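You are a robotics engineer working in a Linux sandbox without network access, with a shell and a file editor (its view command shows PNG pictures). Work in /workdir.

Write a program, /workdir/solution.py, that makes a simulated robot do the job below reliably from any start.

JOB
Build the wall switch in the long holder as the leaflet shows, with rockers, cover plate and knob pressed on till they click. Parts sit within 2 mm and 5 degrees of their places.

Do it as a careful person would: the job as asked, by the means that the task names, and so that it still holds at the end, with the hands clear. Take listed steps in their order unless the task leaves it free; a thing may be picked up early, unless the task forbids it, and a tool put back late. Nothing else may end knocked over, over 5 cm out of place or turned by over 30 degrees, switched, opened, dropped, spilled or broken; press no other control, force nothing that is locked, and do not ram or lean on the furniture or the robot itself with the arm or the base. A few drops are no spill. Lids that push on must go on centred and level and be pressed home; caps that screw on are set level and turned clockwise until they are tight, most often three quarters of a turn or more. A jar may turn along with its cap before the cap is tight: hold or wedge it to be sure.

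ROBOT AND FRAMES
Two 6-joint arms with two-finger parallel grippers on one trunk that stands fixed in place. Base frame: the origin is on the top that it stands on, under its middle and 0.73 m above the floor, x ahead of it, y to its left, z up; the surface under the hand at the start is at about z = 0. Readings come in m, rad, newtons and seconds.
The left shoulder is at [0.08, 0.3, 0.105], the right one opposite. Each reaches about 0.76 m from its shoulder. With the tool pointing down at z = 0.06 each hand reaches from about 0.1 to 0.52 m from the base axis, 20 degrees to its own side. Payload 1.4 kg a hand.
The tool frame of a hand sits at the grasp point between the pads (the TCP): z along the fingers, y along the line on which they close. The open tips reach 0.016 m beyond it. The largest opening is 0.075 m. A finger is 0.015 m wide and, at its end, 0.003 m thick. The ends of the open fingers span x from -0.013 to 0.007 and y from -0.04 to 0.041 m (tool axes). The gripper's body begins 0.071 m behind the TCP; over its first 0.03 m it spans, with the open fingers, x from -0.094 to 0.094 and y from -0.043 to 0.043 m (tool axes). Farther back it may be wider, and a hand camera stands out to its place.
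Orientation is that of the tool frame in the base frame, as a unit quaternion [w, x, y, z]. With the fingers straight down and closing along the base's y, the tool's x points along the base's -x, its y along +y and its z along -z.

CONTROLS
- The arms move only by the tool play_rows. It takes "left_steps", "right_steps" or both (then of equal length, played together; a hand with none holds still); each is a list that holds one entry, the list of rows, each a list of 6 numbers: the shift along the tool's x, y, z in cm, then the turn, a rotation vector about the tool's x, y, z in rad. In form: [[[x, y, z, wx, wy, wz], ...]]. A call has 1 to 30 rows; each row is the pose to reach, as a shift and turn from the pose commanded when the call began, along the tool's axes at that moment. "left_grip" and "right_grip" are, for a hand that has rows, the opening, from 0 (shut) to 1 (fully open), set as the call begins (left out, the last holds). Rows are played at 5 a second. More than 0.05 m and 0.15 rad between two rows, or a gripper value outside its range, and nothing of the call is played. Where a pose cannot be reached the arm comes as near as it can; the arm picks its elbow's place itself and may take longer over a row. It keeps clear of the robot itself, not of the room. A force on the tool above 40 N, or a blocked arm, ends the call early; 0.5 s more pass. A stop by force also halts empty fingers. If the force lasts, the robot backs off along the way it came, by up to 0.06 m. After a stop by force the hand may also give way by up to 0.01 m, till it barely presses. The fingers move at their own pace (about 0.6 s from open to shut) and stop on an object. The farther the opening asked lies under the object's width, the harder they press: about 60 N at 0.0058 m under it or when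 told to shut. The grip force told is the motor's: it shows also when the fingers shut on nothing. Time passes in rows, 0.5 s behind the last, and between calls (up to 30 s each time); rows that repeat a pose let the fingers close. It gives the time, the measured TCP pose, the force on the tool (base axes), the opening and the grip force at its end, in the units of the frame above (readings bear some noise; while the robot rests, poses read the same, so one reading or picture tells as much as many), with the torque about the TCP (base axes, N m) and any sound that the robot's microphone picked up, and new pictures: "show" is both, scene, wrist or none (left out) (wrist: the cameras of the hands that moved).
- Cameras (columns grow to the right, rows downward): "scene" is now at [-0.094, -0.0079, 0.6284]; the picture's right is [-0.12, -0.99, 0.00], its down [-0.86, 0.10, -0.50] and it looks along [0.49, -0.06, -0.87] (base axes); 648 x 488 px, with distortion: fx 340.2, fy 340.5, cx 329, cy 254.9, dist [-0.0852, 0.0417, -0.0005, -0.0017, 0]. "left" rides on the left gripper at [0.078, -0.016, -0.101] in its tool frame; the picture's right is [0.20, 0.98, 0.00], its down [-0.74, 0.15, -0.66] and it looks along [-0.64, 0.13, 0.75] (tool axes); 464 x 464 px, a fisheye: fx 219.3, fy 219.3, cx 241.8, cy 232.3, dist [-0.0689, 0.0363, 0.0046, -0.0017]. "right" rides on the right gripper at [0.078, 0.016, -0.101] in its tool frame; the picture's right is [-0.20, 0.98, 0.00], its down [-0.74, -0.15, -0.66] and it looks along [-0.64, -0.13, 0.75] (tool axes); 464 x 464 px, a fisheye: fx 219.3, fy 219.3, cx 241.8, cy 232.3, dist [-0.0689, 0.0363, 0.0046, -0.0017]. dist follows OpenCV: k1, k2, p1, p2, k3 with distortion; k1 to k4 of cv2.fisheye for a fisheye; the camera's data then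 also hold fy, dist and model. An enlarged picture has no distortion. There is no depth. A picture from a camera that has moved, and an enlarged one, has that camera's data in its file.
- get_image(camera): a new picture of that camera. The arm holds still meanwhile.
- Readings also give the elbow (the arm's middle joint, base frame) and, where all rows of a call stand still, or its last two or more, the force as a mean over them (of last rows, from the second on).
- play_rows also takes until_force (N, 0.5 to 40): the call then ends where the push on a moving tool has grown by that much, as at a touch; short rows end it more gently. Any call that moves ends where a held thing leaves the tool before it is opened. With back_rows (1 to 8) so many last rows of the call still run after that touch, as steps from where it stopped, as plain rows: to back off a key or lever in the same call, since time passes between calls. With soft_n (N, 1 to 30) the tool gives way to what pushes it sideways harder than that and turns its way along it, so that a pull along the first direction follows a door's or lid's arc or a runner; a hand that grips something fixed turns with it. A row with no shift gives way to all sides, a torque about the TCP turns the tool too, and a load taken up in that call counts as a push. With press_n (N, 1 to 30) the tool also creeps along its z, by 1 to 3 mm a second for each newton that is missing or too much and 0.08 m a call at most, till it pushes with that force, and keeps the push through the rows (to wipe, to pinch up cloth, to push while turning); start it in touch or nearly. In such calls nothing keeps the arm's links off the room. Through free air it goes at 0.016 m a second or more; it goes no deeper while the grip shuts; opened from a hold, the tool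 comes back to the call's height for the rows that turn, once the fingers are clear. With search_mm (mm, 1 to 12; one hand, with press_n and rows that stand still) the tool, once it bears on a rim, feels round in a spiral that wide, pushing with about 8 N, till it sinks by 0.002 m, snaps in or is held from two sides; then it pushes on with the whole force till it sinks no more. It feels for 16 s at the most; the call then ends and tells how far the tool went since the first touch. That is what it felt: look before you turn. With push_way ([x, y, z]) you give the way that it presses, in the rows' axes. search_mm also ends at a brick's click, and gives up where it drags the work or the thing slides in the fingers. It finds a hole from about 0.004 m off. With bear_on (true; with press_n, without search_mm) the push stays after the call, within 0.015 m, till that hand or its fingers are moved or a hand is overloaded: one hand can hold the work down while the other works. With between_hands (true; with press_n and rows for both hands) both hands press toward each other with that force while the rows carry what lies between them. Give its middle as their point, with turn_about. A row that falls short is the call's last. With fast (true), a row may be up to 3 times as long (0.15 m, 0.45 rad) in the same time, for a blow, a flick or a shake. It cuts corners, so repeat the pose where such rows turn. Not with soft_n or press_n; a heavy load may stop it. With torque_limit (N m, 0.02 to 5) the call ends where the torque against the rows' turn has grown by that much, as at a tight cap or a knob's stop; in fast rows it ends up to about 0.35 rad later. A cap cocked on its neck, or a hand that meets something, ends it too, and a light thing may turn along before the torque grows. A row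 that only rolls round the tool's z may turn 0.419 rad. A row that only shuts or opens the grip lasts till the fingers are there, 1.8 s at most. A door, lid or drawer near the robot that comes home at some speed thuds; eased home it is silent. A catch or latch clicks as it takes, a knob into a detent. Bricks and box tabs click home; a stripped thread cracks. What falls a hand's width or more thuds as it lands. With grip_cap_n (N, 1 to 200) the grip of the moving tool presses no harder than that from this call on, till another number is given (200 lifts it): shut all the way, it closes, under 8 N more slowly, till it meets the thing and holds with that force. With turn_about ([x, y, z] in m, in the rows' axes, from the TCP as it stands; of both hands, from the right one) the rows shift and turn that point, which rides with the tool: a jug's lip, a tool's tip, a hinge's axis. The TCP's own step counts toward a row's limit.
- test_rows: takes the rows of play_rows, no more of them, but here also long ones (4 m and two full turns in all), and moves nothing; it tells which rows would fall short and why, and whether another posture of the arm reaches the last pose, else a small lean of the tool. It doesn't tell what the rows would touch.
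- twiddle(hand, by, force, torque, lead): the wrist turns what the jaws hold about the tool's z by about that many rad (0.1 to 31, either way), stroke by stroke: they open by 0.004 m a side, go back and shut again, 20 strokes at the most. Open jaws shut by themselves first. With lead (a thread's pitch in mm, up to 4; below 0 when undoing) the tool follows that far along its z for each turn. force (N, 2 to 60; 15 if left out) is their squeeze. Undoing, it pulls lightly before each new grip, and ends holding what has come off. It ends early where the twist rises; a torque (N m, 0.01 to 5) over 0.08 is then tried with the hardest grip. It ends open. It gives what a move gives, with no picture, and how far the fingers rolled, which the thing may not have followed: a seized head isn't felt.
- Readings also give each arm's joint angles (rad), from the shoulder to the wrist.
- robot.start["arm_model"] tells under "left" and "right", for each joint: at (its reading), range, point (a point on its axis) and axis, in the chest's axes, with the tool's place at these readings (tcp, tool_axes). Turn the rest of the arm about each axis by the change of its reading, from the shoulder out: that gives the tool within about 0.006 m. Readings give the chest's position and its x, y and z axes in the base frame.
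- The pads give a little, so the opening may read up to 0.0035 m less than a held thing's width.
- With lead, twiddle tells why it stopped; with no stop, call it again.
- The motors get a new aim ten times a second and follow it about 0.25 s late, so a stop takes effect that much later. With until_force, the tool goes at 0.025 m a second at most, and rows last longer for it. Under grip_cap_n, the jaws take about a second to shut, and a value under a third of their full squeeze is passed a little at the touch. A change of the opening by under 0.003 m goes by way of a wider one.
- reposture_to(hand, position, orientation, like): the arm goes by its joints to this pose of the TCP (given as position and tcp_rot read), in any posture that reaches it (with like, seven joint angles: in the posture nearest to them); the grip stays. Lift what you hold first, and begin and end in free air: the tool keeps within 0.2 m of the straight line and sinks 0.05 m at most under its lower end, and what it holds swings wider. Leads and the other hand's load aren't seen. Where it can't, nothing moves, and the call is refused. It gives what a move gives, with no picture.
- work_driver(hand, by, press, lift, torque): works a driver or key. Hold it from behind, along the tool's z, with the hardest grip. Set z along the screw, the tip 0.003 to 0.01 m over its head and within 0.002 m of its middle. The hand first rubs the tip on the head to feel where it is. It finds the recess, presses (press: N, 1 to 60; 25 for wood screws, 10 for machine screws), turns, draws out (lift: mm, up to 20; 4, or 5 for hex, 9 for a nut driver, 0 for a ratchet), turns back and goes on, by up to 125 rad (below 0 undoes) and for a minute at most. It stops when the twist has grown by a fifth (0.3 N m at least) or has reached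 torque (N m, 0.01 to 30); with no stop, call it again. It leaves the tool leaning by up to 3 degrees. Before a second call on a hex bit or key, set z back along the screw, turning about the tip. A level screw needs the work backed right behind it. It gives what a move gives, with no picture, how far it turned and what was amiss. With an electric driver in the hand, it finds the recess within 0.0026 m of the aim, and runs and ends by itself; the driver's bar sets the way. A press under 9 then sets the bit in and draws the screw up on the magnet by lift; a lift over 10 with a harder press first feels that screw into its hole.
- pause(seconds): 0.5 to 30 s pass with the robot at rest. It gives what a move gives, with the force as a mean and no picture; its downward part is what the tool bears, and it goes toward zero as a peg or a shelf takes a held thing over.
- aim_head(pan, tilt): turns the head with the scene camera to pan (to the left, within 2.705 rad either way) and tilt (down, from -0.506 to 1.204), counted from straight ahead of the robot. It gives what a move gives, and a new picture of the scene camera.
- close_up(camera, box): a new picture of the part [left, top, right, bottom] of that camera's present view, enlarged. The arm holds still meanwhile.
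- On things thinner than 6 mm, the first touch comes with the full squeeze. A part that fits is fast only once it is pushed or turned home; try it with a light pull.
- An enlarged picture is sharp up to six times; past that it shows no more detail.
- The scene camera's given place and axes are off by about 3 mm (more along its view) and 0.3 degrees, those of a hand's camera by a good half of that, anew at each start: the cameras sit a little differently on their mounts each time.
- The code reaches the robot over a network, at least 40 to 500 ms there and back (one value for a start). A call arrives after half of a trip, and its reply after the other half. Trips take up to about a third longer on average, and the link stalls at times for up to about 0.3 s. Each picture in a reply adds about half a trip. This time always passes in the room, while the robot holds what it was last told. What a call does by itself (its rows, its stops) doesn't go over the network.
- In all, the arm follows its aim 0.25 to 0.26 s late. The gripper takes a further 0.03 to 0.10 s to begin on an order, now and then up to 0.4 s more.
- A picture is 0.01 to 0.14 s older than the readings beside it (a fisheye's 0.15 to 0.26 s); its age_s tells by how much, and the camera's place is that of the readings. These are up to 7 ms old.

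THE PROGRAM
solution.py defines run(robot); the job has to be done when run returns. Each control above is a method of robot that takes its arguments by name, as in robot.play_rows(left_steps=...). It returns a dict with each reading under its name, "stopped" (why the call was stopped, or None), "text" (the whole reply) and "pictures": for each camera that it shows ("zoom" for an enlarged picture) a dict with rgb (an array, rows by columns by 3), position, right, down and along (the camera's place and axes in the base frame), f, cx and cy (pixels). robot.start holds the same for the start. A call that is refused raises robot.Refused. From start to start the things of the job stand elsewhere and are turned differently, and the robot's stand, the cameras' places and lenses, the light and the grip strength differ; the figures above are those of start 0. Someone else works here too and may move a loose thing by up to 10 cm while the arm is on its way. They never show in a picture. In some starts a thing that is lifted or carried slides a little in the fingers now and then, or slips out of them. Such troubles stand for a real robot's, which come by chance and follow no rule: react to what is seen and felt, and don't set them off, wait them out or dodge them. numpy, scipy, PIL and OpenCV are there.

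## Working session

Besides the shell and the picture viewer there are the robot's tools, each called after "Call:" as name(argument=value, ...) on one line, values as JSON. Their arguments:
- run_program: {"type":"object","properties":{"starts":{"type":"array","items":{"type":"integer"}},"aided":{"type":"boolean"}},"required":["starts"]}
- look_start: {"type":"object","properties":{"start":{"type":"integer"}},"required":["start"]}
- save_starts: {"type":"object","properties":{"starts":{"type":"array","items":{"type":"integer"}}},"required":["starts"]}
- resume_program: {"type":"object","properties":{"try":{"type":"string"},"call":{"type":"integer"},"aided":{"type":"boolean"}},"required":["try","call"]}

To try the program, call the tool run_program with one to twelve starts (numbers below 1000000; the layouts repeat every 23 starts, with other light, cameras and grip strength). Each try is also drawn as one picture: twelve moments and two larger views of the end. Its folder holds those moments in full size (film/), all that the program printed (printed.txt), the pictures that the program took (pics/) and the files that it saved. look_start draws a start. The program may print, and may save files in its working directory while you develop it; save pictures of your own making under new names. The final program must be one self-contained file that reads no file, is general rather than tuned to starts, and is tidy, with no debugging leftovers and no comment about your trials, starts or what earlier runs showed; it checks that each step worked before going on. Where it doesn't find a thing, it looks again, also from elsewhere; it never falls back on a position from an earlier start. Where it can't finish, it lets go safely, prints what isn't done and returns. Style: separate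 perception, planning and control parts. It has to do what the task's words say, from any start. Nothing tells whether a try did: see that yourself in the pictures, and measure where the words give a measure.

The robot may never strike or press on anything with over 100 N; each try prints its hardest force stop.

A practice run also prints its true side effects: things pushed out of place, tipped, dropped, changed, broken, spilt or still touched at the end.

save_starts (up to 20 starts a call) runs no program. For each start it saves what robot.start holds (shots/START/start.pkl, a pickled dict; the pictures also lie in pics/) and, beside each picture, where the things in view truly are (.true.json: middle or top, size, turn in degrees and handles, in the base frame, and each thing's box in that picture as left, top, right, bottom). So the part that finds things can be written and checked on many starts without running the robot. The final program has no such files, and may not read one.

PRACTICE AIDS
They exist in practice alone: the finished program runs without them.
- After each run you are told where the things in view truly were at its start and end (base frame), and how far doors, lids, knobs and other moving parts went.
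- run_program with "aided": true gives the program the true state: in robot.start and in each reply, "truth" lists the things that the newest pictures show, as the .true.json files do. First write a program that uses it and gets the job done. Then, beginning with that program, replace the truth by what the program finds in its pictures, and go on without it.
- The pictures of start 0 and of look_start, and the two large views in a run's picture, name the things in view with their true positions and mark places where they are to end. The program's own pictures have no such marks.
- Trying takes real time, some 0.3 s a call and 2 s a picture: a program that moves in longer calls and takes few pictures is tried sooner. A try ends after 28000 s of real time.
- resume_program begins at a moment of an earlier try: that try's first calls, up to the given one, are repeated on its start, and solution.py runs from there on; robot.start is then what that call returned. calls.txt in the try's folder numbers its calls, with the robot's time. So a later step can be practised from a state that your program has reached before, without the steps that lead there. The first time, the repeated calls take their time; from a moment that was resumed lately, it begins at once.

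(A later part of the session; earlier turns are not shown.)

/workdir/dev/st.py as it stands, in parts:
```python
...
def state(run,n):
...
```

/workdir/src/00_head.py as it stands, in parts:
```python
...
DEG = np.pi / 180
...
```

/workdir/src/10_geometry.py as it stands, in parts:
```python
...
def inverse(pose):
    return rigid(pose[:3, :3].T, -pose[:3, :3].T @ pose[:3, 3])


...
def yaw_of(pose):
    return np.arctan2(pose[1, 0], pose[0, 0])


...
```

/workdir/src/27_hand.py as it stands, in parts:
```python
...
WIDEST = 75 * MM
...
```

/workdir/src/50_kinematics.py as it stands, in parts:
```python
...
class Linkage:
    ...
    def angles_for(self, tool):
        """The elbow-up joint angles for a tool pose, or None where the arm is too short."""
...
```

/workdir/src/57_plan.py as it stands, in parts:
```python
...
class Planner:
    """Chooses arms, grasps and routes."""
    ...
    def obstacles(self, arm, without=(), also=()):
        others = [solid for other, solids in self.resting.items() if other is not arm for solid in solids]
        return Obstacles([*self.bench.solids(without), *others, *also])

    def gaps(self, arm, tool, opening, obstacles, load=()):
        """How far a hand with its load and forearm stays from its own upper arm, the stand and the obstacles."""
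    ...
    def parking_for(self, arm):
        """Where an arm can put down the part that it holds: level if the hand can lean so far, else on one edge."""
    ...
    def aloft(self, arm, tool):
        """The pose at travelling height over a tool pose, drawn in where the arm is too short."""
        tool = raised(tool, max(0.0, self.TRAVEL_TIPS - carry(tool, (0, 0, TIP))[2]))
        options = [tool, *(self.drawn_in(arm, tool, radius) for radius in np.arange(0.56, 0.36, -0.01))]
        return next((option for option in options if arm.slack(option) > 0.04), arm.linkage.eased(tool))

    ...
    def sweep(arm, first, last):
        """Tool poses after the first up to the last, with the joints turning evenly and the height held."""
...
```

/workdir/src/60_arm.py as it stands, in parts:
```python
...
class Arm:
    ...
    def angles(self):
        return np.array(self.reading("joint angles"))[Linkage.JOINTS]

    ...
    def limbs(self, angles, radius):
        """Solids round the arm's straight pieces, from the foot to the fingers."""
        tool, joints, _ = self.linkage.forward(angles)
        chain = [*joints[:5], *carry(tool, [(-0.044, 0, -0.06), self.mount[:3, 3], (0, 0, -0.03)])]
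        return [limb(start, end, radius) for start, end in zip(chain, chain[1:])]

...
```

Call:
run_program(starts=[115,116,117,118,120,121,122,123,124,126,127,142])

```text
start 115: the program ran to its end; ended at 756 s after 376 calls; force stops 0; side effects: none; picture: runs/035_start115/film.png
truly, at the start (base frame, m): switch frame middle [0.132, 0.119, 0.006], turned -91.0 degrees; switch body middle [0.206, -0.08, 0.01], turned -129.0 degrees; contact slider middle [0.205, -0.167, 0.006], turned 99.0 degrees; switch body middle [0.237, 0.099, 0.01], turned 144.0 degrees; contact slider middle [0.431, -0.345, 0.006], turned 171.0 degrees; switch body middle [0.148, -0.259, 0.01], turned -5.0 degrees; contact slider middle [0.422, -0.102, 0.006], turned -59.0 degrees; dimmer module middle [0.408, 0.064, 0.015], turned 163.0 degrees; red rocker middle [0.323, -0.252, 0.006], turned 119.0 degrees; white rocker middle [0.399, -0.242, 0.006], turned 116.0 degrees; white rocker middle [0.211, -0.345, 0.006], turned 20.0 degrees; cover plate middle [0.363, 0.182, 0.004], turned 81.0 degrees; dimmer knob middle [0.332, -0.178, 0.008], turned 77.0 degrees; contact deck middle [0.37, -0.47, 0.008], turned -85.0 degrees; contact deck middle [0.465, -0.47, 0.008], turned -96.0 degrees; contact deck middle [0.275, -0.47, 0.008], turned -93.0 degrees
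truly, at the end (base frame, m): switch frame middle [0.315, -0.005, 0.017], turned -90.0 degrees; switch body middle [0.316, 0.032, 0.024], turned 90.0 degrees; switch body middle [0.316, -0.018, 0.024], turned 90.0 degrees; contact slider middle [0.316, -0.018, 0.034], turned 0.0 degrees; dimmer module middle [0.316, -0.043, 0.029], turned 90.0 degrees; red rocker middle [0.316, 0.032, 0.039], turned -90.0 degrees; white rocker middle [0.316, 0.007, 0.039], turned -90.0 degrees; white rocker middle [0.316, -0.018, 0.039], turned 91.0 degrees; cover plate middle [0.315, -0.005, 0.027], turned 90.0 degrees; dimmer knob middle [0.316, -0.043, 0.042], turned -100.0 degrees; contact deck middle [0.275, -0.47, 0.008], turned -93.0 degrees; rear plate middle [0.275, -0.59, 0.041], turned -86.0 degrees; contact deck middle [0.37, -0.47, 0.008], turned -85.0 degrees; front plate middle [0.37, -0.59, 0.009], turned -95.0 degrees; contact deck middle [0.465, -0.47, 0.008], turned -96.0 degrees; marking plate middle [0.465, -0.59, 0.004], turned -83.0 degrees
contact slider: the contact slider cannot be made out in the fingers
The wall switch is built.

start 116: the program ran to its end; ended at 810 s after 364 calls; force stops 0; side effects: none; picture: runs/035_start116/film.png
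truly, at the start (base frame, m): switch frame middle [0.176, 0.229, 0.006], turned -11.0 degrees; switch body middle [0.4, -0.168, 0.01], turned 124.0 degrees; contact slider middle [0.198, 0.014, 0.006], turned -135.0 degrees; switch body middle [0.333, -0.034, 0.01], turned -63.0 degrees; contact slider middle [0.31, -0.256, 0.006], turned 89.0 degrees; switch body middle [0.142, 0.057, 0.01], turned 52.0 degrees; contact slider middle [0.293, -0.102, 0.006], turned 117.0 degrees; dimmer module middle [0.483, -0.24, 0.015], turned -107.0 degrees; red rocker middle [0.222, 0.072, 0.006], turned 20.0 degrees; white rocker middle [0.198, -0.199, 0.006], turned -140.0 degrees; white rocker middle [0.45, 0.008, 0.006], turned -178.0 degrees; cover plate middle [0.348, 0.311, 0.004], turned -91.0 degrees; dimmer knob middle [0.235, -0.09, 0.008], turned 19.0 degrees; contact deck middle [0.37, -0.37, 0.008], turned -85.0 degrees; contact deck middle [0.465, -0.37, 0.008], turned -96.0 degrees; contact deck middle [0.275, -0.37, 0.008], turned -93.0 degrees
truly, at the end (base frame, m): switch frame middle [0.315, 0.095, 0.017], turned -90.0 degrees; switch body middle [0.315, 0.108, 0.024], turned 90.0 degrees; switch body middle [0.315, 0.132, 0.024], turned -90.0 degrees; dimmer module middle [0.316, 0.058, 0.029], turned -90.0 degrees; red rocker middle [0.315, 0.132, 0.039], turned 90.0 degrees; white rocker middle [0.315, 0.082, 0.039], turned 90.0 degrees; white rocker middle [0.315, 0.108, 0.039], turned 91.0 degrees; cover plate middle [0.315, 0.095, 0.027], turned -90.0 degrees; dimmer knob middle [0.316, 0.058, 0.042], turned 109.0 degrees; rear plate middle [0.275, -0.49, 0.041], turned -86.0 degrees; contact deck middle [0.275, -0.37, 0.008], turned -93.0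 degrees; front plate middle [0.37, -0.49, 0.009], turned -95.0 degrees; contact deck middle [0.37, -0.37, 0.008], turned -85.0 degrees; marking plate middle [0.465, -0.49, 0.004], turned -83.0 degrees; contact deck middle [0.465, -0.37, 0.008], turned -96.0 degrees
switch body: the switch body is not where it was seen
The wall switch is built.

start 117: the program ran to its end; ended at 1283 s after 593 calls; force stops 0; side effects: none; picture: runs/035_start117/film.png
truly, at the start (base frame, m): switch frame middle [0.103, -0.114, 0.006], turned -41.0 degrees; switch body middle [0.323, -0.282, 0.01], turned 151.0 degrees; contact slider middle [0.4, -0.037, 0.006], turned 165.0 degrees; switch body middle [0.472, -0.478, 0.01], turned -82.0 degrees; contact slider middle [0.169, -0.28, 0.006], turned -164.0 degrees; switch body middle [0.295, -0.481, 0.01], turned 28.0 degrees; contact slider middle [0.487, -0.134, 0.006], turned 108.0 degrees; dimmer module middle [0.544, -0.181, 0.015], turned -81.0 degrees; red rocker middle [0.412, -0.117, 0.006], turned -35.0 degrees; white rocker middle [0.614, -0.282, 0.006], turned 84.0 degrees; white rocker middle [0.451, -0.276, 0.006], turned 38.0 degrees; cover plate middle [0.181, 0.049, 0.004], turned -75.0 degrees; dimmer knob middle [0.156, -0.224, 0.008], turned 21.0 degrees; wall switch leaflet middle [0.493, 0.077, 0.133], turned -48.0 degrees; contact deck middle [0.598, -0.491, 0.008], turned -48.0 degrees; contact deck middle [0.665, -0.424, 0.008], turned -40.0 degrees
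truly, at the end (base frame, m): switch frame middle [0.298, -0.134, 0.017], turned -45.0 degrees; switch body middle [0.271, -0.108, 0.024], turned -45.0 degrees; contact slider middle [0.272, -0.108, 0.034], turned -135.0 degrees; switch body middle [0.307, -0.143, 0.024], turned -45.0 degrees; contact slider middle [0.289, -0.126, 0.034], turned -135.0 degrees; dimmer module middle [0.324, -0.161, 0.029], turned 135.0 degrees; red rocker middle [0.271, -0.108, 0.039], turned 135.0 degrees; white rocker middle [0.307, -0.143, 0.039], turned 135.0 degrees; white rocker middle [0.289, -0.126, 0.039], turned 135.0 degrees; cover plate middle [0.298, -0.134, 0.027], turned -45.0 degrees; dimmer knob middle [0.324, -0.161, 0.042], turned -176.0 degrees; wall switch leaflet middle [0.493, 0.077, 0.133], turned -48.0 degrees
switch body: the switch body is not where it was seen
The wall switch is built.

start 118: the program ran to its end; ended at 736 s after 346 calls; force stops 0; side effects: none; picture: runs/035_start118/film.png
truly, at the start (base frame, m): switch frame middle [0.164, 0.203, 0.006], turned -4.0 degrees; switch body middle [0.216, -0.01, 0.01], turned 139.0 degrees; contact slider middle [0.289, -0.183, 0.006], turned 8.0 degrees; switch body middle [0.443, -0.326, 0.01], turned -152.0 degrees; contact slider middle [0.213, -0.158, 0.006], turned 158.0 degrees; switch body middle [0.16, -0.223, 0.01], turned 173.0 degrees; contact slider middle [0.348, -0.145, 0.006], turned 170.0 degrees; dimmer module middle [0.419, -0.106, 0.015], turned -8.0 degrees; red rocker middle [0.09, -0.096, 0.006], turned 174.0 degrees; white rocker middle [0.177, 0.104, 0.006], turned -116.0 degrees; white rocker middle [0.421, 0.048, 0.006], turned 179.0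 degrees; cover plate middle [0.356, 0.194, 0.004], turned -132.0 degrees; dimmer knob middle [0.236, -0.201, 0.008], turned -78.0 degrees; contact deck middle [0.37, -0.47, 0.008], turned -85.0 degrees; contact deck middle [0.465, -0.47, 0.008], turned -96.0 degrees; contact deck middle [0.275, -0.47, 0.008], turned -93.0 degrees
truly, at the end (base frame, m): switch frame middle [0.315, -0.005, 0.017], turned -90.0 degrees; switch body middle [0.314, -0.017, 0.024], turned -90.0 degrees; dimmer module middle [0.315, -0.043, 0.029], turned 90.0 degrees; red rocker middle [0.314, 0.033, 0.039], turned 90.0 degrees; white rocker middle [0.314, 0.007, 0.039], turned -90.0 degrees; white rocker middle [0.314, -0.017, 0.039], turned 90.0 degrees; cover plate middle [0.315, -0.005, 0.027], turned -90.0 degrees; dimmer knob middle [0.315, -0.043, 0.042], turned 73.0 degrees; contact deck middle [0.275, -0.47, 0.008], turned -93.0 degrees; rear plate middle [0.275, -0.59, 0.041], turned -86.0 degrees; contact deck middle [0.37, -0.47, 0.008], turned -85.0 degrees; front plate middle [0.37, -0.59, 0.009], turned -95.0 degrees; contact deck middle [0.465, -0.47, 0.008], turned -96.0 degrees; marking plate middle [0.465, -0.59, 0.004], turned -83.0 degrees
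The wall switch is built.

start 120: the program ran to its end; ended at 693 s after 374 calls; force stops 0; side effects: none; picture: runs/035_start120/film.png
truly, at the start (base frame, m): switch frame middle [0.225, 0.461, 0.006], turned 71.0 degrees; switch body middle [0.137, 0.163, 0.01], turned 141.0 degrees; contact slider middle [0.153, 0.27, 0.006], turned -145.0 degrees; switch body middle [0.331, -0.099, 0.01], turned 8.0 degrees; contact slider middle [0.376, 0.056, 0.006], turned 94.0 degrees; switch body middle [0.227, 0.004, 0.01], turned -172.0 degrees; contact slider middle [0.42, 0.171, 0.006], turned -119.0 degrees; dimmer module middle [0.432, -0.145, 0.015], turned 1.0 degrees; red rocker middle [0.369, -0.195, 0.006], turned 115.0 degrees; white rocker middle [0.443, 0.033, 0.006], turned -126.0 degrees; white rocker middle [0.299, 0.055, 0.006], turned -156.0 degrees; cover plate middle [0.427, 0.461, 0.004], turned 51.0 degrees; dimmer knob middle [0.21, -0.109, 0.008], turned -179.0 degrees; contact deck middle [0.37, -0.27, 0.008], turned -85.0 degrees; contact deck middle [0.465, -0.27, 0.008], turned -96.0 degrees; front plate middle [0.37, -0.39, 0.009], turned -95.0 degrees
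truly, at the end (base frame, m): switch frame middle [0.315, 0.195, 0.017], turned 90.0 degrees; contact slider middle [0.314, 0.207, 0.034], turned -180.0 degrees; switch body middle [0.314, 0.207, 0.024], turned 90.0 degrees; contact slider middle [0.314, 0.232, 0.034], turned 0.0 degrees; dimmer module middle [0.315, 0.158, 0.029], turned 90.0 degrees; red rocker middle [0.314, 0.232, 0.039], turned 90.0 degrees; white rocker middle [0.315, 0.183, 0.039], turned 89.0 degrees; white rocker middle [0.314, 0.207, 0.039], turned 90.0 degrees; cover plate middle [0.315, 0.195, 0.027], turned 90.0 degrees; dimmer knob middle [0.315, 0.158, 0.042], turned -90.0 degrees; rear plate middle [0.275, -0.39, 0.041], turned -86.0 degrees; contact deck middle [0.275, -0.27, 0.008], turned -93.0 degrees; front plate middle [0.37, -0.39, 0.009], turned -95.0 degrees; contact deck middle [0.37, -0.27, 0.008], turned -85.0 degrees; marking plate middle [0.465, -0.39, 0.004], turned -83.0 degrees; flat spindle middle [0.455, -0.68, 0.048], turned -90.0 degrees
cover plate: the cover plate is not where it was seen
The wall switch is built.

start 121: the program ran to its end; ended at 593 s after 351 calls; force stops 0; side effects: none; picture: runs/035_start121/film.png
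truly, at the start (base frame, m): switch frame middle [0.214, 0.241, 0.006], turned 166.0 degrees; switch body middle [0.344, -0.118, 0.01], turned -155.0 degrees; contact slider middle [0.362, 0.238, 0.006], turned 163.0 degrees; switch body middle [0.066, -0.098, 0.01], turned -158.0 degrees; contact slider middle [0.426, 0.03, 0.006], turned -6.0 degrees; switch body middle [0.255, -0.198, 0.01], turned 117.0 degrees; contact slider middle [0.206, -0.12, 0.006], turned 2.0 degrees; dimmer module middle [0.421, -0.111, 0.015], turned -118.0 degrees; red rocker middle [0.275, -0.099, 0.006], turned 140.0 degrees; white rocker middle [0.418, 0.206, 0.006], turned 170.0 degrees; white rocker middle [0.202, 0.101, 0.006], turned 10.0 degrees; cover plate middle [0.414, 0.419, 0.004], turned -46.0 degrees; dimmer knob middle [0.245, -0.273, 0.008], turned -172.0 degrees; contact deck middle [0.37, -0.37, 0.008], turned -85.0 degrees; contact deck middle [0.465, -0.37, 0.008], turned -96.0 degrees; contact deck middle [0.275, -0.37, 0.008], turned -93.0 degrees
truly, at the end (base frame, m): switch frame middle [0.315, 0.095, 0.017], turned 90.0 degrees; switch body middle [0.315, 0.083, 0.024], turned -90.0 degrees; contact slider middle [0.314, 0.133, 0.034], turned -179.0 degrees; contact slider middle [0.315, 0.083, 0.034], turned 0.0 degrees; dimmer module middle [0.315, 0.058, 0.029], turned -90.0 degrees; red rocker middle [0.314, 0.133, 0.039], turned 91.0 degrees; white rocker middle [0.315, 0.083, 0.039], turned 90.0 degrees; white rocker middle [0.315, 0.108, 0.039], turned 91.0 degrees; cover plate middle [0.315, 0.095, 0.027], turned -90.0 degrees; dimmer knob middle [0.315, 0.058, 0.042], turned 8.0 degrees; rear plate middle [0.275, -0.49, 0.041], turned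 -86.0 degrees; contact deck middle [0.275, -0.37, 0.008], turned -93.0 degrees; front plate middle [0.37, -0.49, 0.009], turned -95.0 degrees; contact deck middle [0.37, -0.37, 0.008], turned -85.0 degrees; marking plate middle [0.465, -0.49, 0.004], turned -83.0 degrees; contact deck middle [0.465, -0.37, 0.008], turned -96.0 degrees
The wall switch is built.

start 122: the program ran to its end; ended at 833 s after 370 calls; force stops 0; side effects: none; picture: runs/035_start122/film.png
truly, at the start (base frame, m): switch frame middle [0.237, 0.19, 0.006], turned -30.0 degrees; switch body middle [0.235, -0.022, 0.01], turned 102.0 degrees; contact slider middle [0.346, -0.207, 0.006], turned 140.0 degrees; switch body middle [0.176, 0.04, 0.01], turned -167.0 degrees; contact slider middle [0.431, -0.018, 0.006], turned 99.0 degrees; switch body middle [0.285, -0.225, 0.01], turned -102.0 degrees; contact slider middle [0.263, -0.289, 0.006], turned 73.0 degrees; dimmer module middle [0.481, -0.355, 0.015], turned 20.0 degrees; red rocker middle [0.313, -0.315, 0.006], turned -2.0 degrees; white rocker middle [0.457, 0.054, 0.006], turned 15.0 degrees; white rocker middle [0.41, -0.327, 0.006], turned -36.0 degrees; cover plate middle [0.395, 0.191, 0.004], turned 83.0 degrees; dimmer knob middle [0.085, 0.007, 0.008], turned -178.0 degrees; contact deck middle [0.37, -0.47, 0.008], turned -85.0 degrees; contact deck middle [0.465, -0.47, 0.008], turned -96.0 degrees; contact deck middle [0.275, -0.47, 0.008], turned -93.0 degrees
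truly, at the end (base frame, m): switch frame middle [0.315, -0.005, 0.017], turned -90.0 degrees; switch body middle [0.316, -0.017, 0.024], turned 90.0 degrees; contact slider middle [0.316, -0.017, 0.034], turned -180.0 degrees; dimmer module middle [0.315, -0.042, 0.029], turned 90.0 degrees; red rocker middle [0.316, 0.033, 0.039], turned 90.0 degrees; white rocker middle [0.316, -0.017, 0.039], turned -90.0 degrees; white rocker middle [0.316, 0.008, 0.039], turned 90.0 degrees; cover plate middle [0.315, -0.005, 0.027], turned 90.0 degrees; dimmer knob middle [0.315, -0.042, 0.042], turned 92.0 degrees; contact deck middle [0.275, -0.47, 0.008], turned -93.0 degrees; rear plate middle [0.275, -0.59, 0.041], turned -86.0 degrees; contact deck middle [0.37, -0.47, 0.008], turned -85.0 degrees; front plate middle [0.37, -0.59, 0.009], turned -95.0 degrees; contact deck middle [0.465, -0.47, 0.008], turned -96.0 degrees; marking plate middle [0.465, -0.59, 0.004], turned -83.0 degrees
switch frame: the left arm was stopped: stopped in row 9 (left hand): the held thing left the tool; the commanded pose is now the measured one
dimmer module: the dimmer module is not where it was seen
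The wall switch is built.

start 123: the program ran to its end; ended at 1258 s after 450 calls; force stops 0; side effects: none; picture: runs/035_start123/film.png
truly, at the start (base frame, m): switch frame middle [0.109, -0.072, 0.006], turned -94.0 degrees; switch body middle [0.183, 0.02, 0.01], turned -28.0 degrees; contact slider middle [0.209, -0.375, 0.006], turned 169.0 degrees; switch body middle [0.323, -0.285, 0.01], turned 43.0 degrees; contact slider middle [0.408, -0.164, 0.006], turned -74.0 degrees; switch body middle [0.184, -0.514, 0.01], turned -16.0 degrees; contact slider middle [0.222, -0.109, 0.006], turned -107.0 degrees; dimmer module middle [0.254, -0.235, 0.015], turned -86.0 degrees; red rocker middle [0.368, 0.026, 0.006], turned -101.0 degrees; white rocker middle [0.482, -0.28, 0.006], turned 44.0 degrees; white rocker middle [0.411, -0.038, 0.006], turned 49.0 degrees; cover plate middle [0.136, 0.164, 0.004], turned -19.0 degrees; dimmer knob middle [0.404, -0.27, 0.008], turned 31.0 degrees; contact deck middle [0.37, -0.57, 0.008], turned -85.0 degrees; contact deck middle [0.465, -0.57, 0.008], turned -96.0 degrees; contact deck middle [0.275, -0.57, 0.008], turned -93.0 degrees
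truly, at the end (base frame, m): switch frame middle [0.315, -0.105, 0.017], turned -90.0 degrees; switch body middle [0.315, -0.117, 0.024], turned 90.0 degrees; dimmer module middle [0.316, -0.142, 0.029], turned 90.0 degrees; red rocker middle [0.316, -0.068, 0.039], turned -90.0 degrees; white rocker middle [0.315, -0.117, 0.039], turned 90.0 degrees; white rocker middle [0.316, -0.092, 0.039], turned 90.0 degrees; cover plate middle [0.315, -0.105, 0.027], turned 90.0 degrees; dimmer knob middle [0.316, -0.142, 0.042], turned -148.0 degrees; contact deck middle [0.275, -0.57, 0.008], turned -93.0 degrees; rear plate middle [0.275, -0.69, 0.041], turned -86.0 degrees; contact deck middle [0.37, -0.57, 0.008], turned -85.0 degrees; front plate middle [0.37, -0.69, 0.009], turned -95.0 degrees; contact deck middle [0.465, -0.57, 0.008], turned -96.0 degrees; marking plate middle [0.465, -0.69, 0.004], turned -83.0 degrees
switch frame: the switch frame is not where it was seen
switch frame: the right arm has no clear way
switch frame: the cover plate is not in the fingers
switch frame: the right arm has no clear way
switch frame: the right arm has no clear way
switch frame: the right arm has no clear way
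switch frame: the right arm has no clear way
switch frame: the right arm has no clear way
switch frame: the right arm has no clear way
switch frame: the right arm has no clear way
switch frame: the switch frame is not where it was seen
The wall switch is built.

start 124: the program ran to its end; ended at 1041 s after 451 calls; force stops 0; side effects: none; picture: runs/035_start124/film.png
truly, at the start (base frame, m): switch frame middle [0.289, 0.336, 0.006], turned 148.0 degrees; switch body middle [0.439, 0.032, 0.01], turned 63.0 degrees; contact slider middle [0.432, -0.246, 0.006], turned 178.0 degrees; switch body middle [0.095, -0.058, 0.01], turned 16.0 degrees; contact slider middle [0.393, -0.082, 0.006], turned 179.0 degrees; switch body middle [0.171, -0.173, 0.01], turned -119.0 degrees; contact slider middle [0.186, -0.101, 0.006], turned -100.0 degrees; dimmer module middle [0.19, -0.03, 0.015], turned 0.0 degrees; red rocker middle [0.453, 0.17, 0.006], turned 142.0 degrees; white rocker middle [0.393, 0.144, 0.006], turned 164.0 degrees; white rocker middle [0.207, 0.056, 0.006], turned 6.0 degrees; cover plate middle [0.168, 0.176, 0.004], turned 142.0 degrees; dimmer knob middle [0.26, -0.094, 0.008], turned 7.0 degrees; contact deck middle [0.37, -0.32, 0.008], turned -85.0 degrees; contact deck middle [0.465, -0.32, 0.008], turned -96.0 degrees; contact deck middle [0.275, -0.32, 0.008], turned -93.0 degrees
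truly, at the end (base frame, m): switch frame middle [0.315, 0.145, 0.017], turned 90.0 degrees; switch body middle [0.316, 0.158, 0.024], turned -90.0 degrees; contact slider middle [0.316, 0.158, 0.034], turned 180.0 degrees; dimmer module middle [0.316, 0.108, 0.029], turned 90.0 degrees; red rocker middle [0.316, 0.182, 0.039], turned 90.0 degrees; white rocker middle [0.316, 0.133, 0.039], turned 90.0 degrees; white rocker middle [0.316, 0.158, 0.039], turned 90.0 degrees; cover plate middle [0.315, 0.145, 0.027], turned 90.0 degrees; dimmer knob middle [0.316, 0.108, 0.042], turned 67.0 degrees; rear plate middle [0.275, -0.44, 0.041], turned -86.0 degrees; contact deck middle [0.275, -0.32, 0.008], turned -93.0 degrees; front plate middle [0.37, -0.44, 0.009], turned -95.0 degrees; contact deck middle [0.37, -0.32, 0.008], turned -85.0 degrees; marking plate middle [0.465, -0.44, 0.004], turned -83.0 degrees; contact deck middle [0.465, -0.32, 0.008], turned -96.0 degrees; flat spindle middle [0.455, -0.73, 0.048], turned -90.0 degrees
switch frame: the left arm was stopped: stopped in row 7 (left hand): the held thing left the tool; the commanded pose is now the measured one
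switch frame: the switch frame is not where it was seen
contact slider: the contact slider did not go in
The wall switch is built.

start 126: the program ran to its end; ended at 1306 s after 448 calls; force stops 0; side effects: none; picture: runs/035_start126/film.png
truly, at the start (base frame, m): switch frame middle [0.183, 0.145, 0.006], turned -138.0 degrees; switch body middle [0.337, -0.376, 0.01], turned -80.0 degrees; contact slider middle [0.36, -0.241, 0.006], turned 101.0 degrees; switch body middle [0.097, -0.071, 0.01], turned -19.0 degrees; contact slider middle [0.419, 0.004, 0.006], turned -13.0 degrees; switch body middle [0.462, -0.178, 0.01], turned 14.0 degrees; contact slider middle [0.227, -0.379, 0.006], turned 161.0 degrees; dimmer module middle [0.484, -0.43, 0.015], turned -110.0 degrees; red rocker middle [0.201, -0.018, 0.006], turned -154.0 degrees; white rocker middle [0.109, -0.159, 0.006], turned 41.0 degrees; white rocker middle [0.183, -0.256, 0.006], turned -67.0 degrees; cover plate middle [0.427, 0.105, 0.004], turned 115.0 degrees; dimmer knob middle [0.35, -0.453, 0.008], turned 108.0 degrees; wall switch leaflet middle [0.609, -0.181, 0.133], turned -93.0 degrees; contact deck middle [0.37, -0.57, 0.008], turned -85.0 degrees; contact deck middle [0.465, -0.57, 0.008], turned -96.0 degrees
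truly, at the end (base frame, m): switch frame middle [0.315, -0.105, 0.017], turned -90.0 degrees; switch body middle [0.316, -0.117, 0.024], turned -90.0 degrees; contact slider middle [0.316, -0.092, 0.034], turned 0.0 degrees; switch body middle [0.316, -0.092, 0.024], turned 90.0 degrees; dimmer module middle [0.316, -0.142, 0.029], turned 90.0 degrees; red rocker middle [0.316, -0.067, 0.039], turned -90.0 degrees; white rocker middle [0.316, -0.092, 0.039], turned 90.0 degrees; white rocker middle [0.316, -0.117, 0.039], turned 90.0 degrees; cover plate middle [0.315, -0.105, 0.027], turned 90.0 degrees; dimmer knob middle [0.316, -0.142, 0.042], turned -123.0 degrees; contact deck middle [0.275, -0.57, 0.008], turned -93.0 degrees; rear plate middle [0.275, -0.69, 0.041], turned -86.0 degrees; contact deck middle [0.37, -0.57, 0.008], turned -85.0 degrees; front plate middle [0.37, -0.69, 0.009], turned -95.0 degrees; contact deck middle [0.465, -0.57, 0.008], turned -96.0 degrees; marking plate middle [0.465, -0.69, 0.004], turned -83.0 degrees
switch frame: the right arm was stopped: stopped in row 9 (right hand): the held thing left the tool; the commanded pose is now the measured one
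contact slider: the right arm was stopped: stopped in row 9 (right hand): the held thing left the tool; the commanded pose is now the measured one
contact slider: the contact slider lies otherwise than it seemed
contact slider: the contact slider lies otherwise than it seemed
contact slider: the contact slider lies otherwise than it seemed
contact slider: the contact slider lies otherwise than it seemed
contact slider: the contact slider lies otherwise than it seemed
contact slider: the contact slider lies otherwise than it seemed
contact slider: the contact slider lies otherwise than it seemed
contact slider: the contact slider lies otherwise than it seemed
dimmer knob: the right arm was stopped: stopped in row 8 (right hand): the held thing left the tool; the commanded pose is now the measured one
The wall switch is built.

start 127: the program ran to its end; ended at 1130 s after 482 calls; force stops 0; side effects: none; picture: runs/035_start127/film.png
truly, at the start (base frame, m): switch frame middle [0.009, -0.191, 0.006], turned 23.0 degrees; switch body middle [0.349, -0.265, 0.01], turned 163.0 degrees; contact slider middle [0.128, -0.072, 0.006], turned 86.0 degrees; switch body middle [0.377, -0.315, 0.01], turned -35.0 degrees; contact slider middle [0.426, -0.2, 0.006], turned 17.0 degrees; switch body middle [0.605, -0.208, 0.01], turned 55.0 degrees; contact slider middle [0.292, -0.486, 0.006], turned -78.0 degrees; dimmer module middle [0.144, -0.254, 0.015], turned 65.0 degrees; red rocker middle [0.349, -0.169, 0.006], turned 145.0 degrees; white rocker middle [0.501, -0.257, 0.006], turned -157.0 degrees; white rocker middle [0.342, -0.442, 0.006], turned -17.0 degrees; cover plate middle [0.193, 0.011, 0.004], turned 145.0 degrees;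 dimmer knob middle [0.246, -0.291, 0.008], turned -139.0 degrees; contact deck middle [0.527, -0.491, 0.008], turned -48.0 degrees; contact deck middle [0.594, -0.424, 0.008], turned -40.0 degrees; contact deck middle [0.661, -0.357, 0.008], turned -51.0 degrees
truly, at the end (base frame, m): switch frame middle [0.227, -0.134, 0.017], turned -45.0 degrees; switch body middle [0.218, -0.126, 0.024], turned -45.0 degrees; switch body middle [0.2, -0.108, 0.024], turned 135.0 degrees; contact slider middle [0.201, -0.108, 0.034], turned -135.0 degrees; switch body middle [0.235, -0.143, 0.024], turned 135.0 degrees; dimmer module middle [0.254, -0.161, 0.029], turned 135.0 degrees; red rocker middle [0.2, -0.108, 0.039], turned -45.0 degrees; white rocker middle [0.235, -0.143, 0.039], turned -45.0 degrees; white rocker middle [0.218, -0.126, 0.039], turned 135.0 degrees; cover plate middle [0.227, -0.134, 0.027], turned -45.0 degrees; dimmer knob middle [0.254, -0.161, 0.042], turned 88.0 degrees; wall switch leaflet middle [0.468, 0.021, 0.133], turned -39.0 degrees
switch frame: the right arm was stopped: stopped in row 29 (right hand): the held thing left the tool; the commanded pose is now the measured one
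switch body: the switch body is not where it was seen
The wall switch is built.

start 142: the program ran to its end; ended at 829 s after 404 calls; force stops 0; side effects: none; picture: runs/035_start142/film.png
truly, at the start (base frame, m): switch frame middle [0.14, 0.178, 0.006], turned -17.0 degrees; switch body middle [0.262, 0.17, 0.01], turned 40.0 degrees; contact slider middle [0.348, -0.103, 0.006], turned -108.0 degrees; switch body middle [0.036, -0.17, 0.01], turned -76.0 degrees; contact slider middle [0.41, -0.041, 0.006], turned 165.0 degrees; switch body middle [0.266, -0.104, 0.01], turned -91.0 degrees; contact slider middle [0.408, -0.24, 0.006], turned 167.0 degrees; dimmer module middle [0.145, -0.017, 0.015], turned 71.0 degrees; red rocker middle [0.198, 0.055, 0.006], turned -60.0 degrees; white rocker middle [0.45, 0.056, 0.006], turned -79.0 degrees; white rocker middle [0.474, -0.321, 0.006], turned 132.0 degrees; cover plate middle [0.382, 0.27, 0.004], turned -28.0 degrees; dimmer knob middle [0.465, -0.266, 0.008], turned -157.0 degrees; contact deck middle [0.37, -0.42, 0.008], turned -85.0 degrees; contact deck middle [0.465, -0.42, 0.008], turned -96.0 degrees; contact deck middle [0.275, -0.42, 0.008], turned -93.0 degrees
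truly, at the end (base frame, m): switch frame middle [0.315, 0.045, 0.017], turned -90.0 degrees; switch body middle [0.316, 0.083, 0.024], turned 90.0 degrees; switch body middle [0.316, 0.033, 0.024], turned -90.0 degrees; contact slider middle [0.316, 0.033, 0.034], turned 179.0 degrees; dimmer module middle [0.315, 0.008, 0.029], turned 90.0 degrees; red rocker middle [0.316, 0.083, 0.039], turned -90.0 degrees; white rocker middle [0.316, 0.033, 0.039], turned -90.0 degrees; white rocker middle [0.316, 0.058, 0.039], turned -90.0 degrees; cover plate middle [0.315, 0.045, 0.027], turned -90.0 degrees; dimmer knob middle [0.315, 0.008, 0.042], turned 22.0 degrees; rear plate middle [0.275, -0.54, 0.041], turned -86.0 degrees; contact deck middle [0.275, -0.42, 0.008], turned -93.0 degrees; front plate middle [0.37, -0.54, 0.009], turned -95.0 degrees; contact deck middle [0.37, -0.42, 0.008], turned -85.0 degrees; marking plate middle [0.465, -0.54, 0.004], turned -83.0 degrees; contact deck middle [0.465, -0.42, 0.008], turned -96.0 degrees
switch frame: the switch frame has shifted too far in the fingers
white rocker: the white rocker is not where it was seen
The wall switch is built.
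```

```bash
cd /workdir; sed -n '/== 1 /,/== 2 /p' runs/035_start123/log.txt | grep -v "watch\|CONFIRM\|PUSH\|find \[\|route.*0.0[12] " | cut -c1-220
```

```text
7 5.1 == 1 switch frame
7 5.1 LEG None 0.0s
24 15.8 HEAD SCAN 12 ['plate 137,163 0.96', 'frame 109,-73 0.98', 'body 324,-286 0.99', 'body 183,19 0.99', 'whi 411,-39 0.95', 'red 369,25 0.92', 'slider 210,-377 0.93', 'module 255,-236 0.90', 'whi 483,-281 0.89', 'sli
26 38.0 wake right err [  5.  -10.3   0.1  -1.7   3.    1.8] [0.94]
28 44.4 SEARCHED 13 missing []
28 44.4 LEG left frame 109,-73 0.98 turn -0 lean 16 cant 0 open 70 cost 3.3 0.1s
31 52.0 wake left err [-0.7  6.9  1.6 -1.2  1.6  1. ] [0.97]
33 56.0   locate [0.95] miss [ 6.1  1.5 73.9 -0.3 -1.1  0.1] moved [-0.9 -0.5  0.3] jump [ 4.5 -0.7  2.8 -0.   0.7  0.1]
37 62.2 !! SETBACK in locate : the switch frame is not where it was seen [0.09]
37 62.2 LEG right plate 137,163 0.96 turn 0 lean -0 cant 0 open 75 cost 0.0 STROKE [[-66, -158, 14], [-66, -158, 14], [20, -136, 14], [20, -136, 14]] blade 52 part to [ 127. -103.] cost 3.2 55.4s
41 108.2   locate [0.93] miss [-5.4 23.3 77.9  2.6  0.9 -0.4] moved [ 0.8 -1.1  0.1] jump [-2.4 -7.5  4.6  2.2 -0.1 -0.2]
43 111.5   locate [0.92] miss [-0.3  0.6 28.8 -0.3 -0.1  0.1] moved [ 0.2 -0.7 -0.1] jump [ 0.  -0.8 -0.2  0.1  0.1 -0.1]
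45 114.0   locate [0.92] miss [-0.4 -0.5  0.1  0.1 -0.2  0.1] moved [ 0.2  0.1 -0.1] jump [-0.2 -0.   0.1  0.   0.   0. ]
47 117.0   got 59.5 hold [ 0.1 -0.   0.6 -0.   0.3 -0. ] err [-16.3 -14.1   5.9   4.6   1.8   1.4]
47 117.0    route right [-0.12 -0.17  0.1 ] [0. 0. 0.] None 6.3s
47 117.0 !! SETBACK in bring : the right arm has no clear way []
48 139.7    # stopped in row 1 (right hand): the held thing left the tool; the commanded pose is now the measured one stopped in row 1 (right hand): the held thing left the tool; the commanded pose is now the measured on
48 139.7   park  [ 180. -220.    0.   -0.    0.  -90.] lean -0
49 149.1 !! SETBACK in bring : the cover plate is not in the fingers []
69 161.5    tumbled head plate 138,162 0.95 merit 702 10s
71 161.5    tumbled head plate 138,162 0.96 merit 741 9s
77 161.5    tumbled head plate 514,-13 z23 t12 0.71 merit 152 7s
78 161.5    tumbled head plate 512,-9 z38 t49 0.75 merit 180 7s
80 398.2    tumbled hand plate 137,161 0.95 merit 562 12s
80 398.2    tumbled hand plate 137,161 0.95 merit 558 12s
80 398.2 HUNTED ['plate 137,161 0.95'] truth []
80 398.2 LEG right plate 137,161 0.95 turn 0 lean -0 cant 0 open 75 cost 0.0 STROKE [[-66, -158, 14], [-66, -158, 14], [29, -134, 14], [29, -134, 14]] blade 52 part to [ 137. -100.] cost 3.2 43.8s
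84 442.4    tumbled hand plate 140,169 0.93 merit 551 10s
84 442.4    tumbled hand plate 140,169 0.94 merit 552 11s
85 442.4   locate [0.93] miss [-3.9  5.6 78.8  1.   0.9  0. ] moved [ 0.5 -1.6  0.1] jump [-0.5 -4.6  1.8  1.1 -0.  -0.3]
87 467.1   locate [0.93] miss [ 0.6  3.3 28.4  0.3 -0.1 -0.1] moved [ 0.  -0.7 -0.1] jump [ 0.1 -0.9  0.3  0.1  0.  -0.1]
89 469.6   locate [0.92] miss [-0.3 -0.8  1.4 -0.3  0.   0.1] moved [ 0.3 -0.1 -0. ] jump [-0.2 -0.1 -0.1  0.   0.   0. ]
91 472.0   locate [0.92] miss [ 0.1  0.5 -0.2  0.4  0.   0.2] moved [-0.2  0.3  0. ] jump [0.1 0.1 0.1 0.  0.  0. ]
93 475.0   got 58.8 hold [-0.3 -0.   0.5 -0.   0.2 -0. ] err [-15.8 -15.3   5.7   4.7   1.9   1.2]
93 475.0    route right [-0.12 -0.17  0.1 ] [0. 0. 0.] None 4.4s
93 475.0 !! SETBACK in bring : the right arm has no clear way []
94 492.1   park  [ 180. -220.    0.    0.   -0.  -90.] lean -0
96 500.1   bring [0.43] hold [ -3.3   0.1 -14.6   0.1  15.9   0.1]
101 508.1   set down []
101 508.1 LEG right plate 180,-223 1.00 turn 0 lean -0 cant 0 open 75 cost 0.0 STROKE [[-66, -158, 14], [-66, -158, 14], [29, -134, 14], [29, -134, 14]] blade 52 part to [ 137. -100.] cost 3.2 39.9s
103 541.3    tumbled hand plate 183,-221 0.93 merit 528 10s
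103 541.3    tumbled hand plate 183,-221 0.93 merit 527 10s
104 541.3   locate [0.93] miss [ 1.5 -2.9 80.  -1.  -0.1 -0.1] moved [-0.  -0.7 -0.2] jump [ 1.   2.1  4.  -0.8  0.1 -0.2]
106 564.5   locate [0.93] miss [-1.3 -0.3 25.5 -0.3 -0.1 -0.2] moved [ 0.2 -0.3  0.1] jump [-0.4  0.3  0.1 -0.2 -0.1 -0.1]
108 566.9   locate [0.93] miss [-0.7  0.6  2.3  0.2 -0.   0.3] moved [ 0. -0. -0.] jump [-0.2  0.3 -0.  -0.2 -0.1 -0. ]
110 569.3   locate [0.92] miss [-0.2  0.4  0.3 -0.3  0.   0.1] moved [ 0.1 -0.2  0. ] jump [-0.1  0.1  0.1 -0.1 -0.  -0. ]
112 572.3   got 59.2 hold [-0.4 -0.   0.7  0.  -0.3 -0. ] err [14.3  3.5  2.8 -4.7  2.6  1. ]
114 588.2   bring [0.82] hold [-0.3 -0.2 -3.4  0.1  3.3  0. ]
115 588.2   glimpse True [0.96] jump [ 4.3  9.   4.4 -1.7  0.3  0.9]
117 591.2   glimpse True [0.96] jump [-0.3  0.7  0.6 -0.1  0.   0.2]
119 593.8   glimpse True [1.0] jump [-0.   0.2  0.  -0.  -0.   0. ]
121 599.4   touch [ -67.6 -153.2   -0.1    0.     0.1   14. ]
127 609.8   park  [ 180. -260.    0.   -0.   -0.  -90.] lean -3
127 609.8    route right [ 0.18 -0.21  0.1 ] [0. 0. 0.] None 2.8s
127 609.8 !! SETBACK in bring : the right arm has no clear way []
128 622.1   park  [ 180. -260.    0.   -0.   -0.  -90.] lean -3
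128 622.1    route right [ 0.18 -0.21  0.1 ] [0. 0. 0.] None 2.8s
128 622.1 !! SETBACK in bring : the right arm has no clear way []
129 634.6   park  [ 180. -260.    0.   -0.   -0.  -90.] lean -3
129 634.6    route right [ 0.18 -0.21  0.1 ] [0. 0. 0.] None 2.9s
129 634.6 !! SETBACK in bring : the right arm has no clear way []
130 647.4   park  [ 180. -260.    0.   -0.   -0.  -90.] lean -3
130 647.4    route right [ 0.18 -0.21  0.1 ] [0. 0. 0.] None 2.7s
130 647.4 !! SETBACK in bring : the right arm has no clear way []
131 659.8   park  [ 180. -260.    0.   -0.   -0.  -90.] lean -3
131 659.8    route right [ 0.18 -0.21  0.1 ] [0. 0. 0.] None 2.8s
131 659.8 !! SETBACK in bring : the right arm has no clear way []
132 672.2   park  [ 180. -260.    0.   -0.   -0.  -90.] lean -3
132 672.2    route right [ 0.18 -0.21  0.1 ] [0. 0. 0.] None 2.9s
132 672.2 !! SETBACK in bring : the right arm has no clear way []
133 683.7   park  [ 180. -260.    0.   -0.   -0.  -90.] lean -3
135 693.4   bring [0.89] hold [-0.8  0.4 -6.8  0.4  6.7  0.2]
140 701.4   set down []
140 701.4 LEG right frame 137,-100 0.74 turn 180 lean -0 cant 0 open 70 cost 0.0 0.1s
144 707.6 !! SETBACK in locate : the switch frame is not where it was seen [0.24]
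144 707.6 LEG left frame 121,-102 0.95 turn -0 lean 8 cant 0 open 70 cost 3.4 0.1s
148 721.3   locate [0.97] miss [ 3.2  2.5 79.2 -0.3 -0.1  0.1] moved [-1.8 -0.8  0.2] jump [ 2.7 -1.4  1.5 -0.1  0.4  0.2]
150 724.6   locate [0.96] miss [ 1.2 -0.2 26.8 -0.   0.1 -0.2] moved [-0.1 -0.2  0.1] jump [-0.3  0.3 -0.3 -0.3 -0.1  0.1]
152 727.1   locate [0.94] miss [-0.6 -0.2 -0.1 -0.2  0.   0.1] moved [-0.1  0.1  0. ] jump [ 0.1  0.2  0.3 -0.1  0.   0. ]
154 730.0   got 53.3 hold [ 1.6 -0.   0.   0.  -0.   0. ] err [ 4.   7.1  4.8 -1.9  1.8  1.3]
156 732.6   bring [0.9] hold [ 1.1  0.2 -0.2  0.2 -0.1  0. ]
167 746.5 == 2 switch body
```

```bash
cd /workdir && export OMP_NUM_THREADS=1 OPENBLAS_NUM_THREADS=1 && cat dev/st.py; grep -n "^12[1-8] " runs/035_start123/calls.log | cut -c1-260; cat > dev/t63.py <<'E'
exec(open('/workdir/dev/st.py').read())
b=state('035_start123',127); P=b.planner=Planner(b.bench,b.arms); arm=b.arms[1]
print(o6(arm.tool).round(),arm.angles.round(2))
place=P.parking_for(arm); goal=P.aloft(arm,place@inverse(arm.hold))
others=[s for o in b.arms if o is not arm for s in o.limbs(o.angles,.05)]; ob=P.obstacles(arm,also=others)
e0=P.aloft(arm,arm.tool)
for p in [e0]+P.sweep(arm,e0,goal): print(o6(p)[:3].round(),round(yaw_of(p)/DEG),(P.gaps(arm,p,WIDEST,ob,arm.load)*1000).round())
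print(arm.linkage.angles_for(goal).round(2))
E
python dev/t63.py
```

```text
"""load a saved state: b=state(run,n)"""
__name__='x'
exec(open('/workdir/dev/plan_all.py').read())
class Up(pickle.Unpickler):
    def persistent_load(s,i): return None if i=='spy' else eval(i[1:])
def state(run,n):
    b=Up(open(f'/workdir/runs/{run}/state/{n}.pkl','rb')).load()
    f=open(f'/workdir/runs/{run}/rec.pkl','rb')
    try:
        while True:
            r=pickle.load(f)
            if r['n']>n: break
            b.rig.readings=r['read']
    except EOFError: pass
    b.planner=Planner(b.bench,b.arms)
    return b
121:121 599.4 play_rows {'right_steps': '12x[0.0, 0.0, 0.0, 0.0, 0.0, 0.0]', 'press_n': 3, 'push_way': [-0.06, -0.0, 1.0]} ([-0.1483, -0.1524, 0.0256], [-1.8, 0.0, 5.3], 0.0589, [2.698, 0.084, 0.0, 2.152, 0.853, 1.662, -0.721]) []
122:122 601.1 play_rows {'right_steps': '5x[1.14, 0.06, -0.11, -0.0, 0.0, 0.0]', 'until_force': 25} ([-0.1376, -0.1506, 0.0261], [-2.7, -0.4, -0.2], 0.0589, [2.676, 0.056, 0.0, 2.183, 0.853, 1.662, -0.74]) []
123:123 603.0 play_rows {'right_steps': '5x[2.53, -0.06, 0.01, 0.0, 0.01, -0.0]', 'until_force': 25} ([-0.1153, -0.1439, 0.0261], [-3.2, 0.3, 5.0], 0.0589, [2.611, -0.007, 0.0, 2.246, 0.848, 1.658, -0.803]) []
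124:124 604.8 play_rows {'right_steps': '5x[2.7, -0.02, 0.03, 0.0, 0.01, -0.0]', 'until_force': 25} ([-0.0901, -0.1351, 0.0263], [-1.7, 0.4, 3.4], 0.0589, [2.531, -0.068, 0.0, 2.304, 0.848, 1.66, -0.883]) []
125:125 606.6 play_rows {'right_steps': '5x[2.55, 0.15, 0.05, 0.0, 0.01, -0.0]', 'until_force': 25} ([-0.0659, -0.1299, 0.0268], [-3.3, 0.3, 3.2], 0.0589, [2.454, -0.134, 0.0, 2.363, 0.846, 1.665, -0.963]) []
126:126 608.5 play_rows {'right_steps': '5x[1.98, 0.02, 0.1, -0.0, 0.01, 0.0]', 'until_force': 25} ([-0.0475, -0.1254, 0.0266], [-2.2, 1.3, 2.5], 0.0589, [2.388, -0.169, 0.0, 2.395, 0.855, 1.669, -1.026]) []
127:127 609.8 play_rows {'right_steps': '4x[0.21, -0.21, -2.98, -0.0, 0.0, 0.0]'} ([-0.0445, -0.1272, 0.0553], [0.5, 0.9, -1.0], 0.0589, [2.389, -0.213, 0.0, 2.311, 0.997, 1.674, -1.028]) []
128:128 622.1 play_rows {'right_steps': '3x[0.16, -0.13, -1.99, -0.0, 0.0, 0.0]'} ([-0.0445, -0.1276, 0.0756], [-0.6, 0.3, -1.9], 0.0589, [2.389, -0.236, 0.0, 2.244, 1.086, 1.674, -1.028]) []
[-121. -164.   29. -178.  -21.   -5.] [ 2.7   0.07  2.13  0.89  1.66 -0.71]
[-121. -164.  101.] 14 [ 84.  51. 104.]
[ -98. -145.  101.] 6 [81. 45. 82.]
[ -73. -130.  101.] -1 [78. 33. 70.]
[ -47. -119.  101.] -9 [75.  7. 70.]
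[ -21. -112.  101.] -16 [ 71. -30.  71.]
[   6. -108.  101.] -23 [ 67. -45.  71.]
[  32. -108.  101.] -31 [ 64. -39.  71.]
[  58. -111.  101.] -38 [61. -6. 68.]
[  82. -118.  101.] -46 [58. 29. 59.]
[ 104. -127.  101.] -53 [55. 37. 54.]
[ 125. -140.  101.] -60 [52. 38. 54.]
[ 143. -154.  101.] -68 [50. 43. 54.]
[ 158. -171.  101.] -75 [48. 45. 54.]
[ 171. -189.  101.] -83 [46. 45. 56.]
[ 180. -207.  101.] -90 [44. 46. 54.]
[ 0.88 -0.3   2.19  1.3   1.61 -0.69]
```

```bash
cd /workdir && ls && wc -l src/* && diff -r src snap/s10 && echo same; ls runs | tail -20
```

```text
dev
pics
runs
shots
snap
solution.py
src
start0
    28 src/00_head.py
   132 src/10_geometry.py
   115 src/20_shape.py
   185 src/25_kit.py
    66 src/27_hand.py
   230 src/30_view.py
   115 src/40_detect.py
   130 src/42_tumbled.py
    67 src/45_estimate.py
    81 src/50_kinematics.py
   128 src/55_steps.py
   427 src/57_plan.py
   240 src/60_arm.py
   102 src/65_scout.py
   424 src/70_fitter.py
  2470 total
same
034_start109
034_start110
034_start111
034_start112
034_start113
034_start114
034_start119
034_start125
035_start115
035_start116
035_start117
035_start118
035_start120
035_start121
035_start122
035_start123
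035_start124
035_start126
035_start127
035_start142
```

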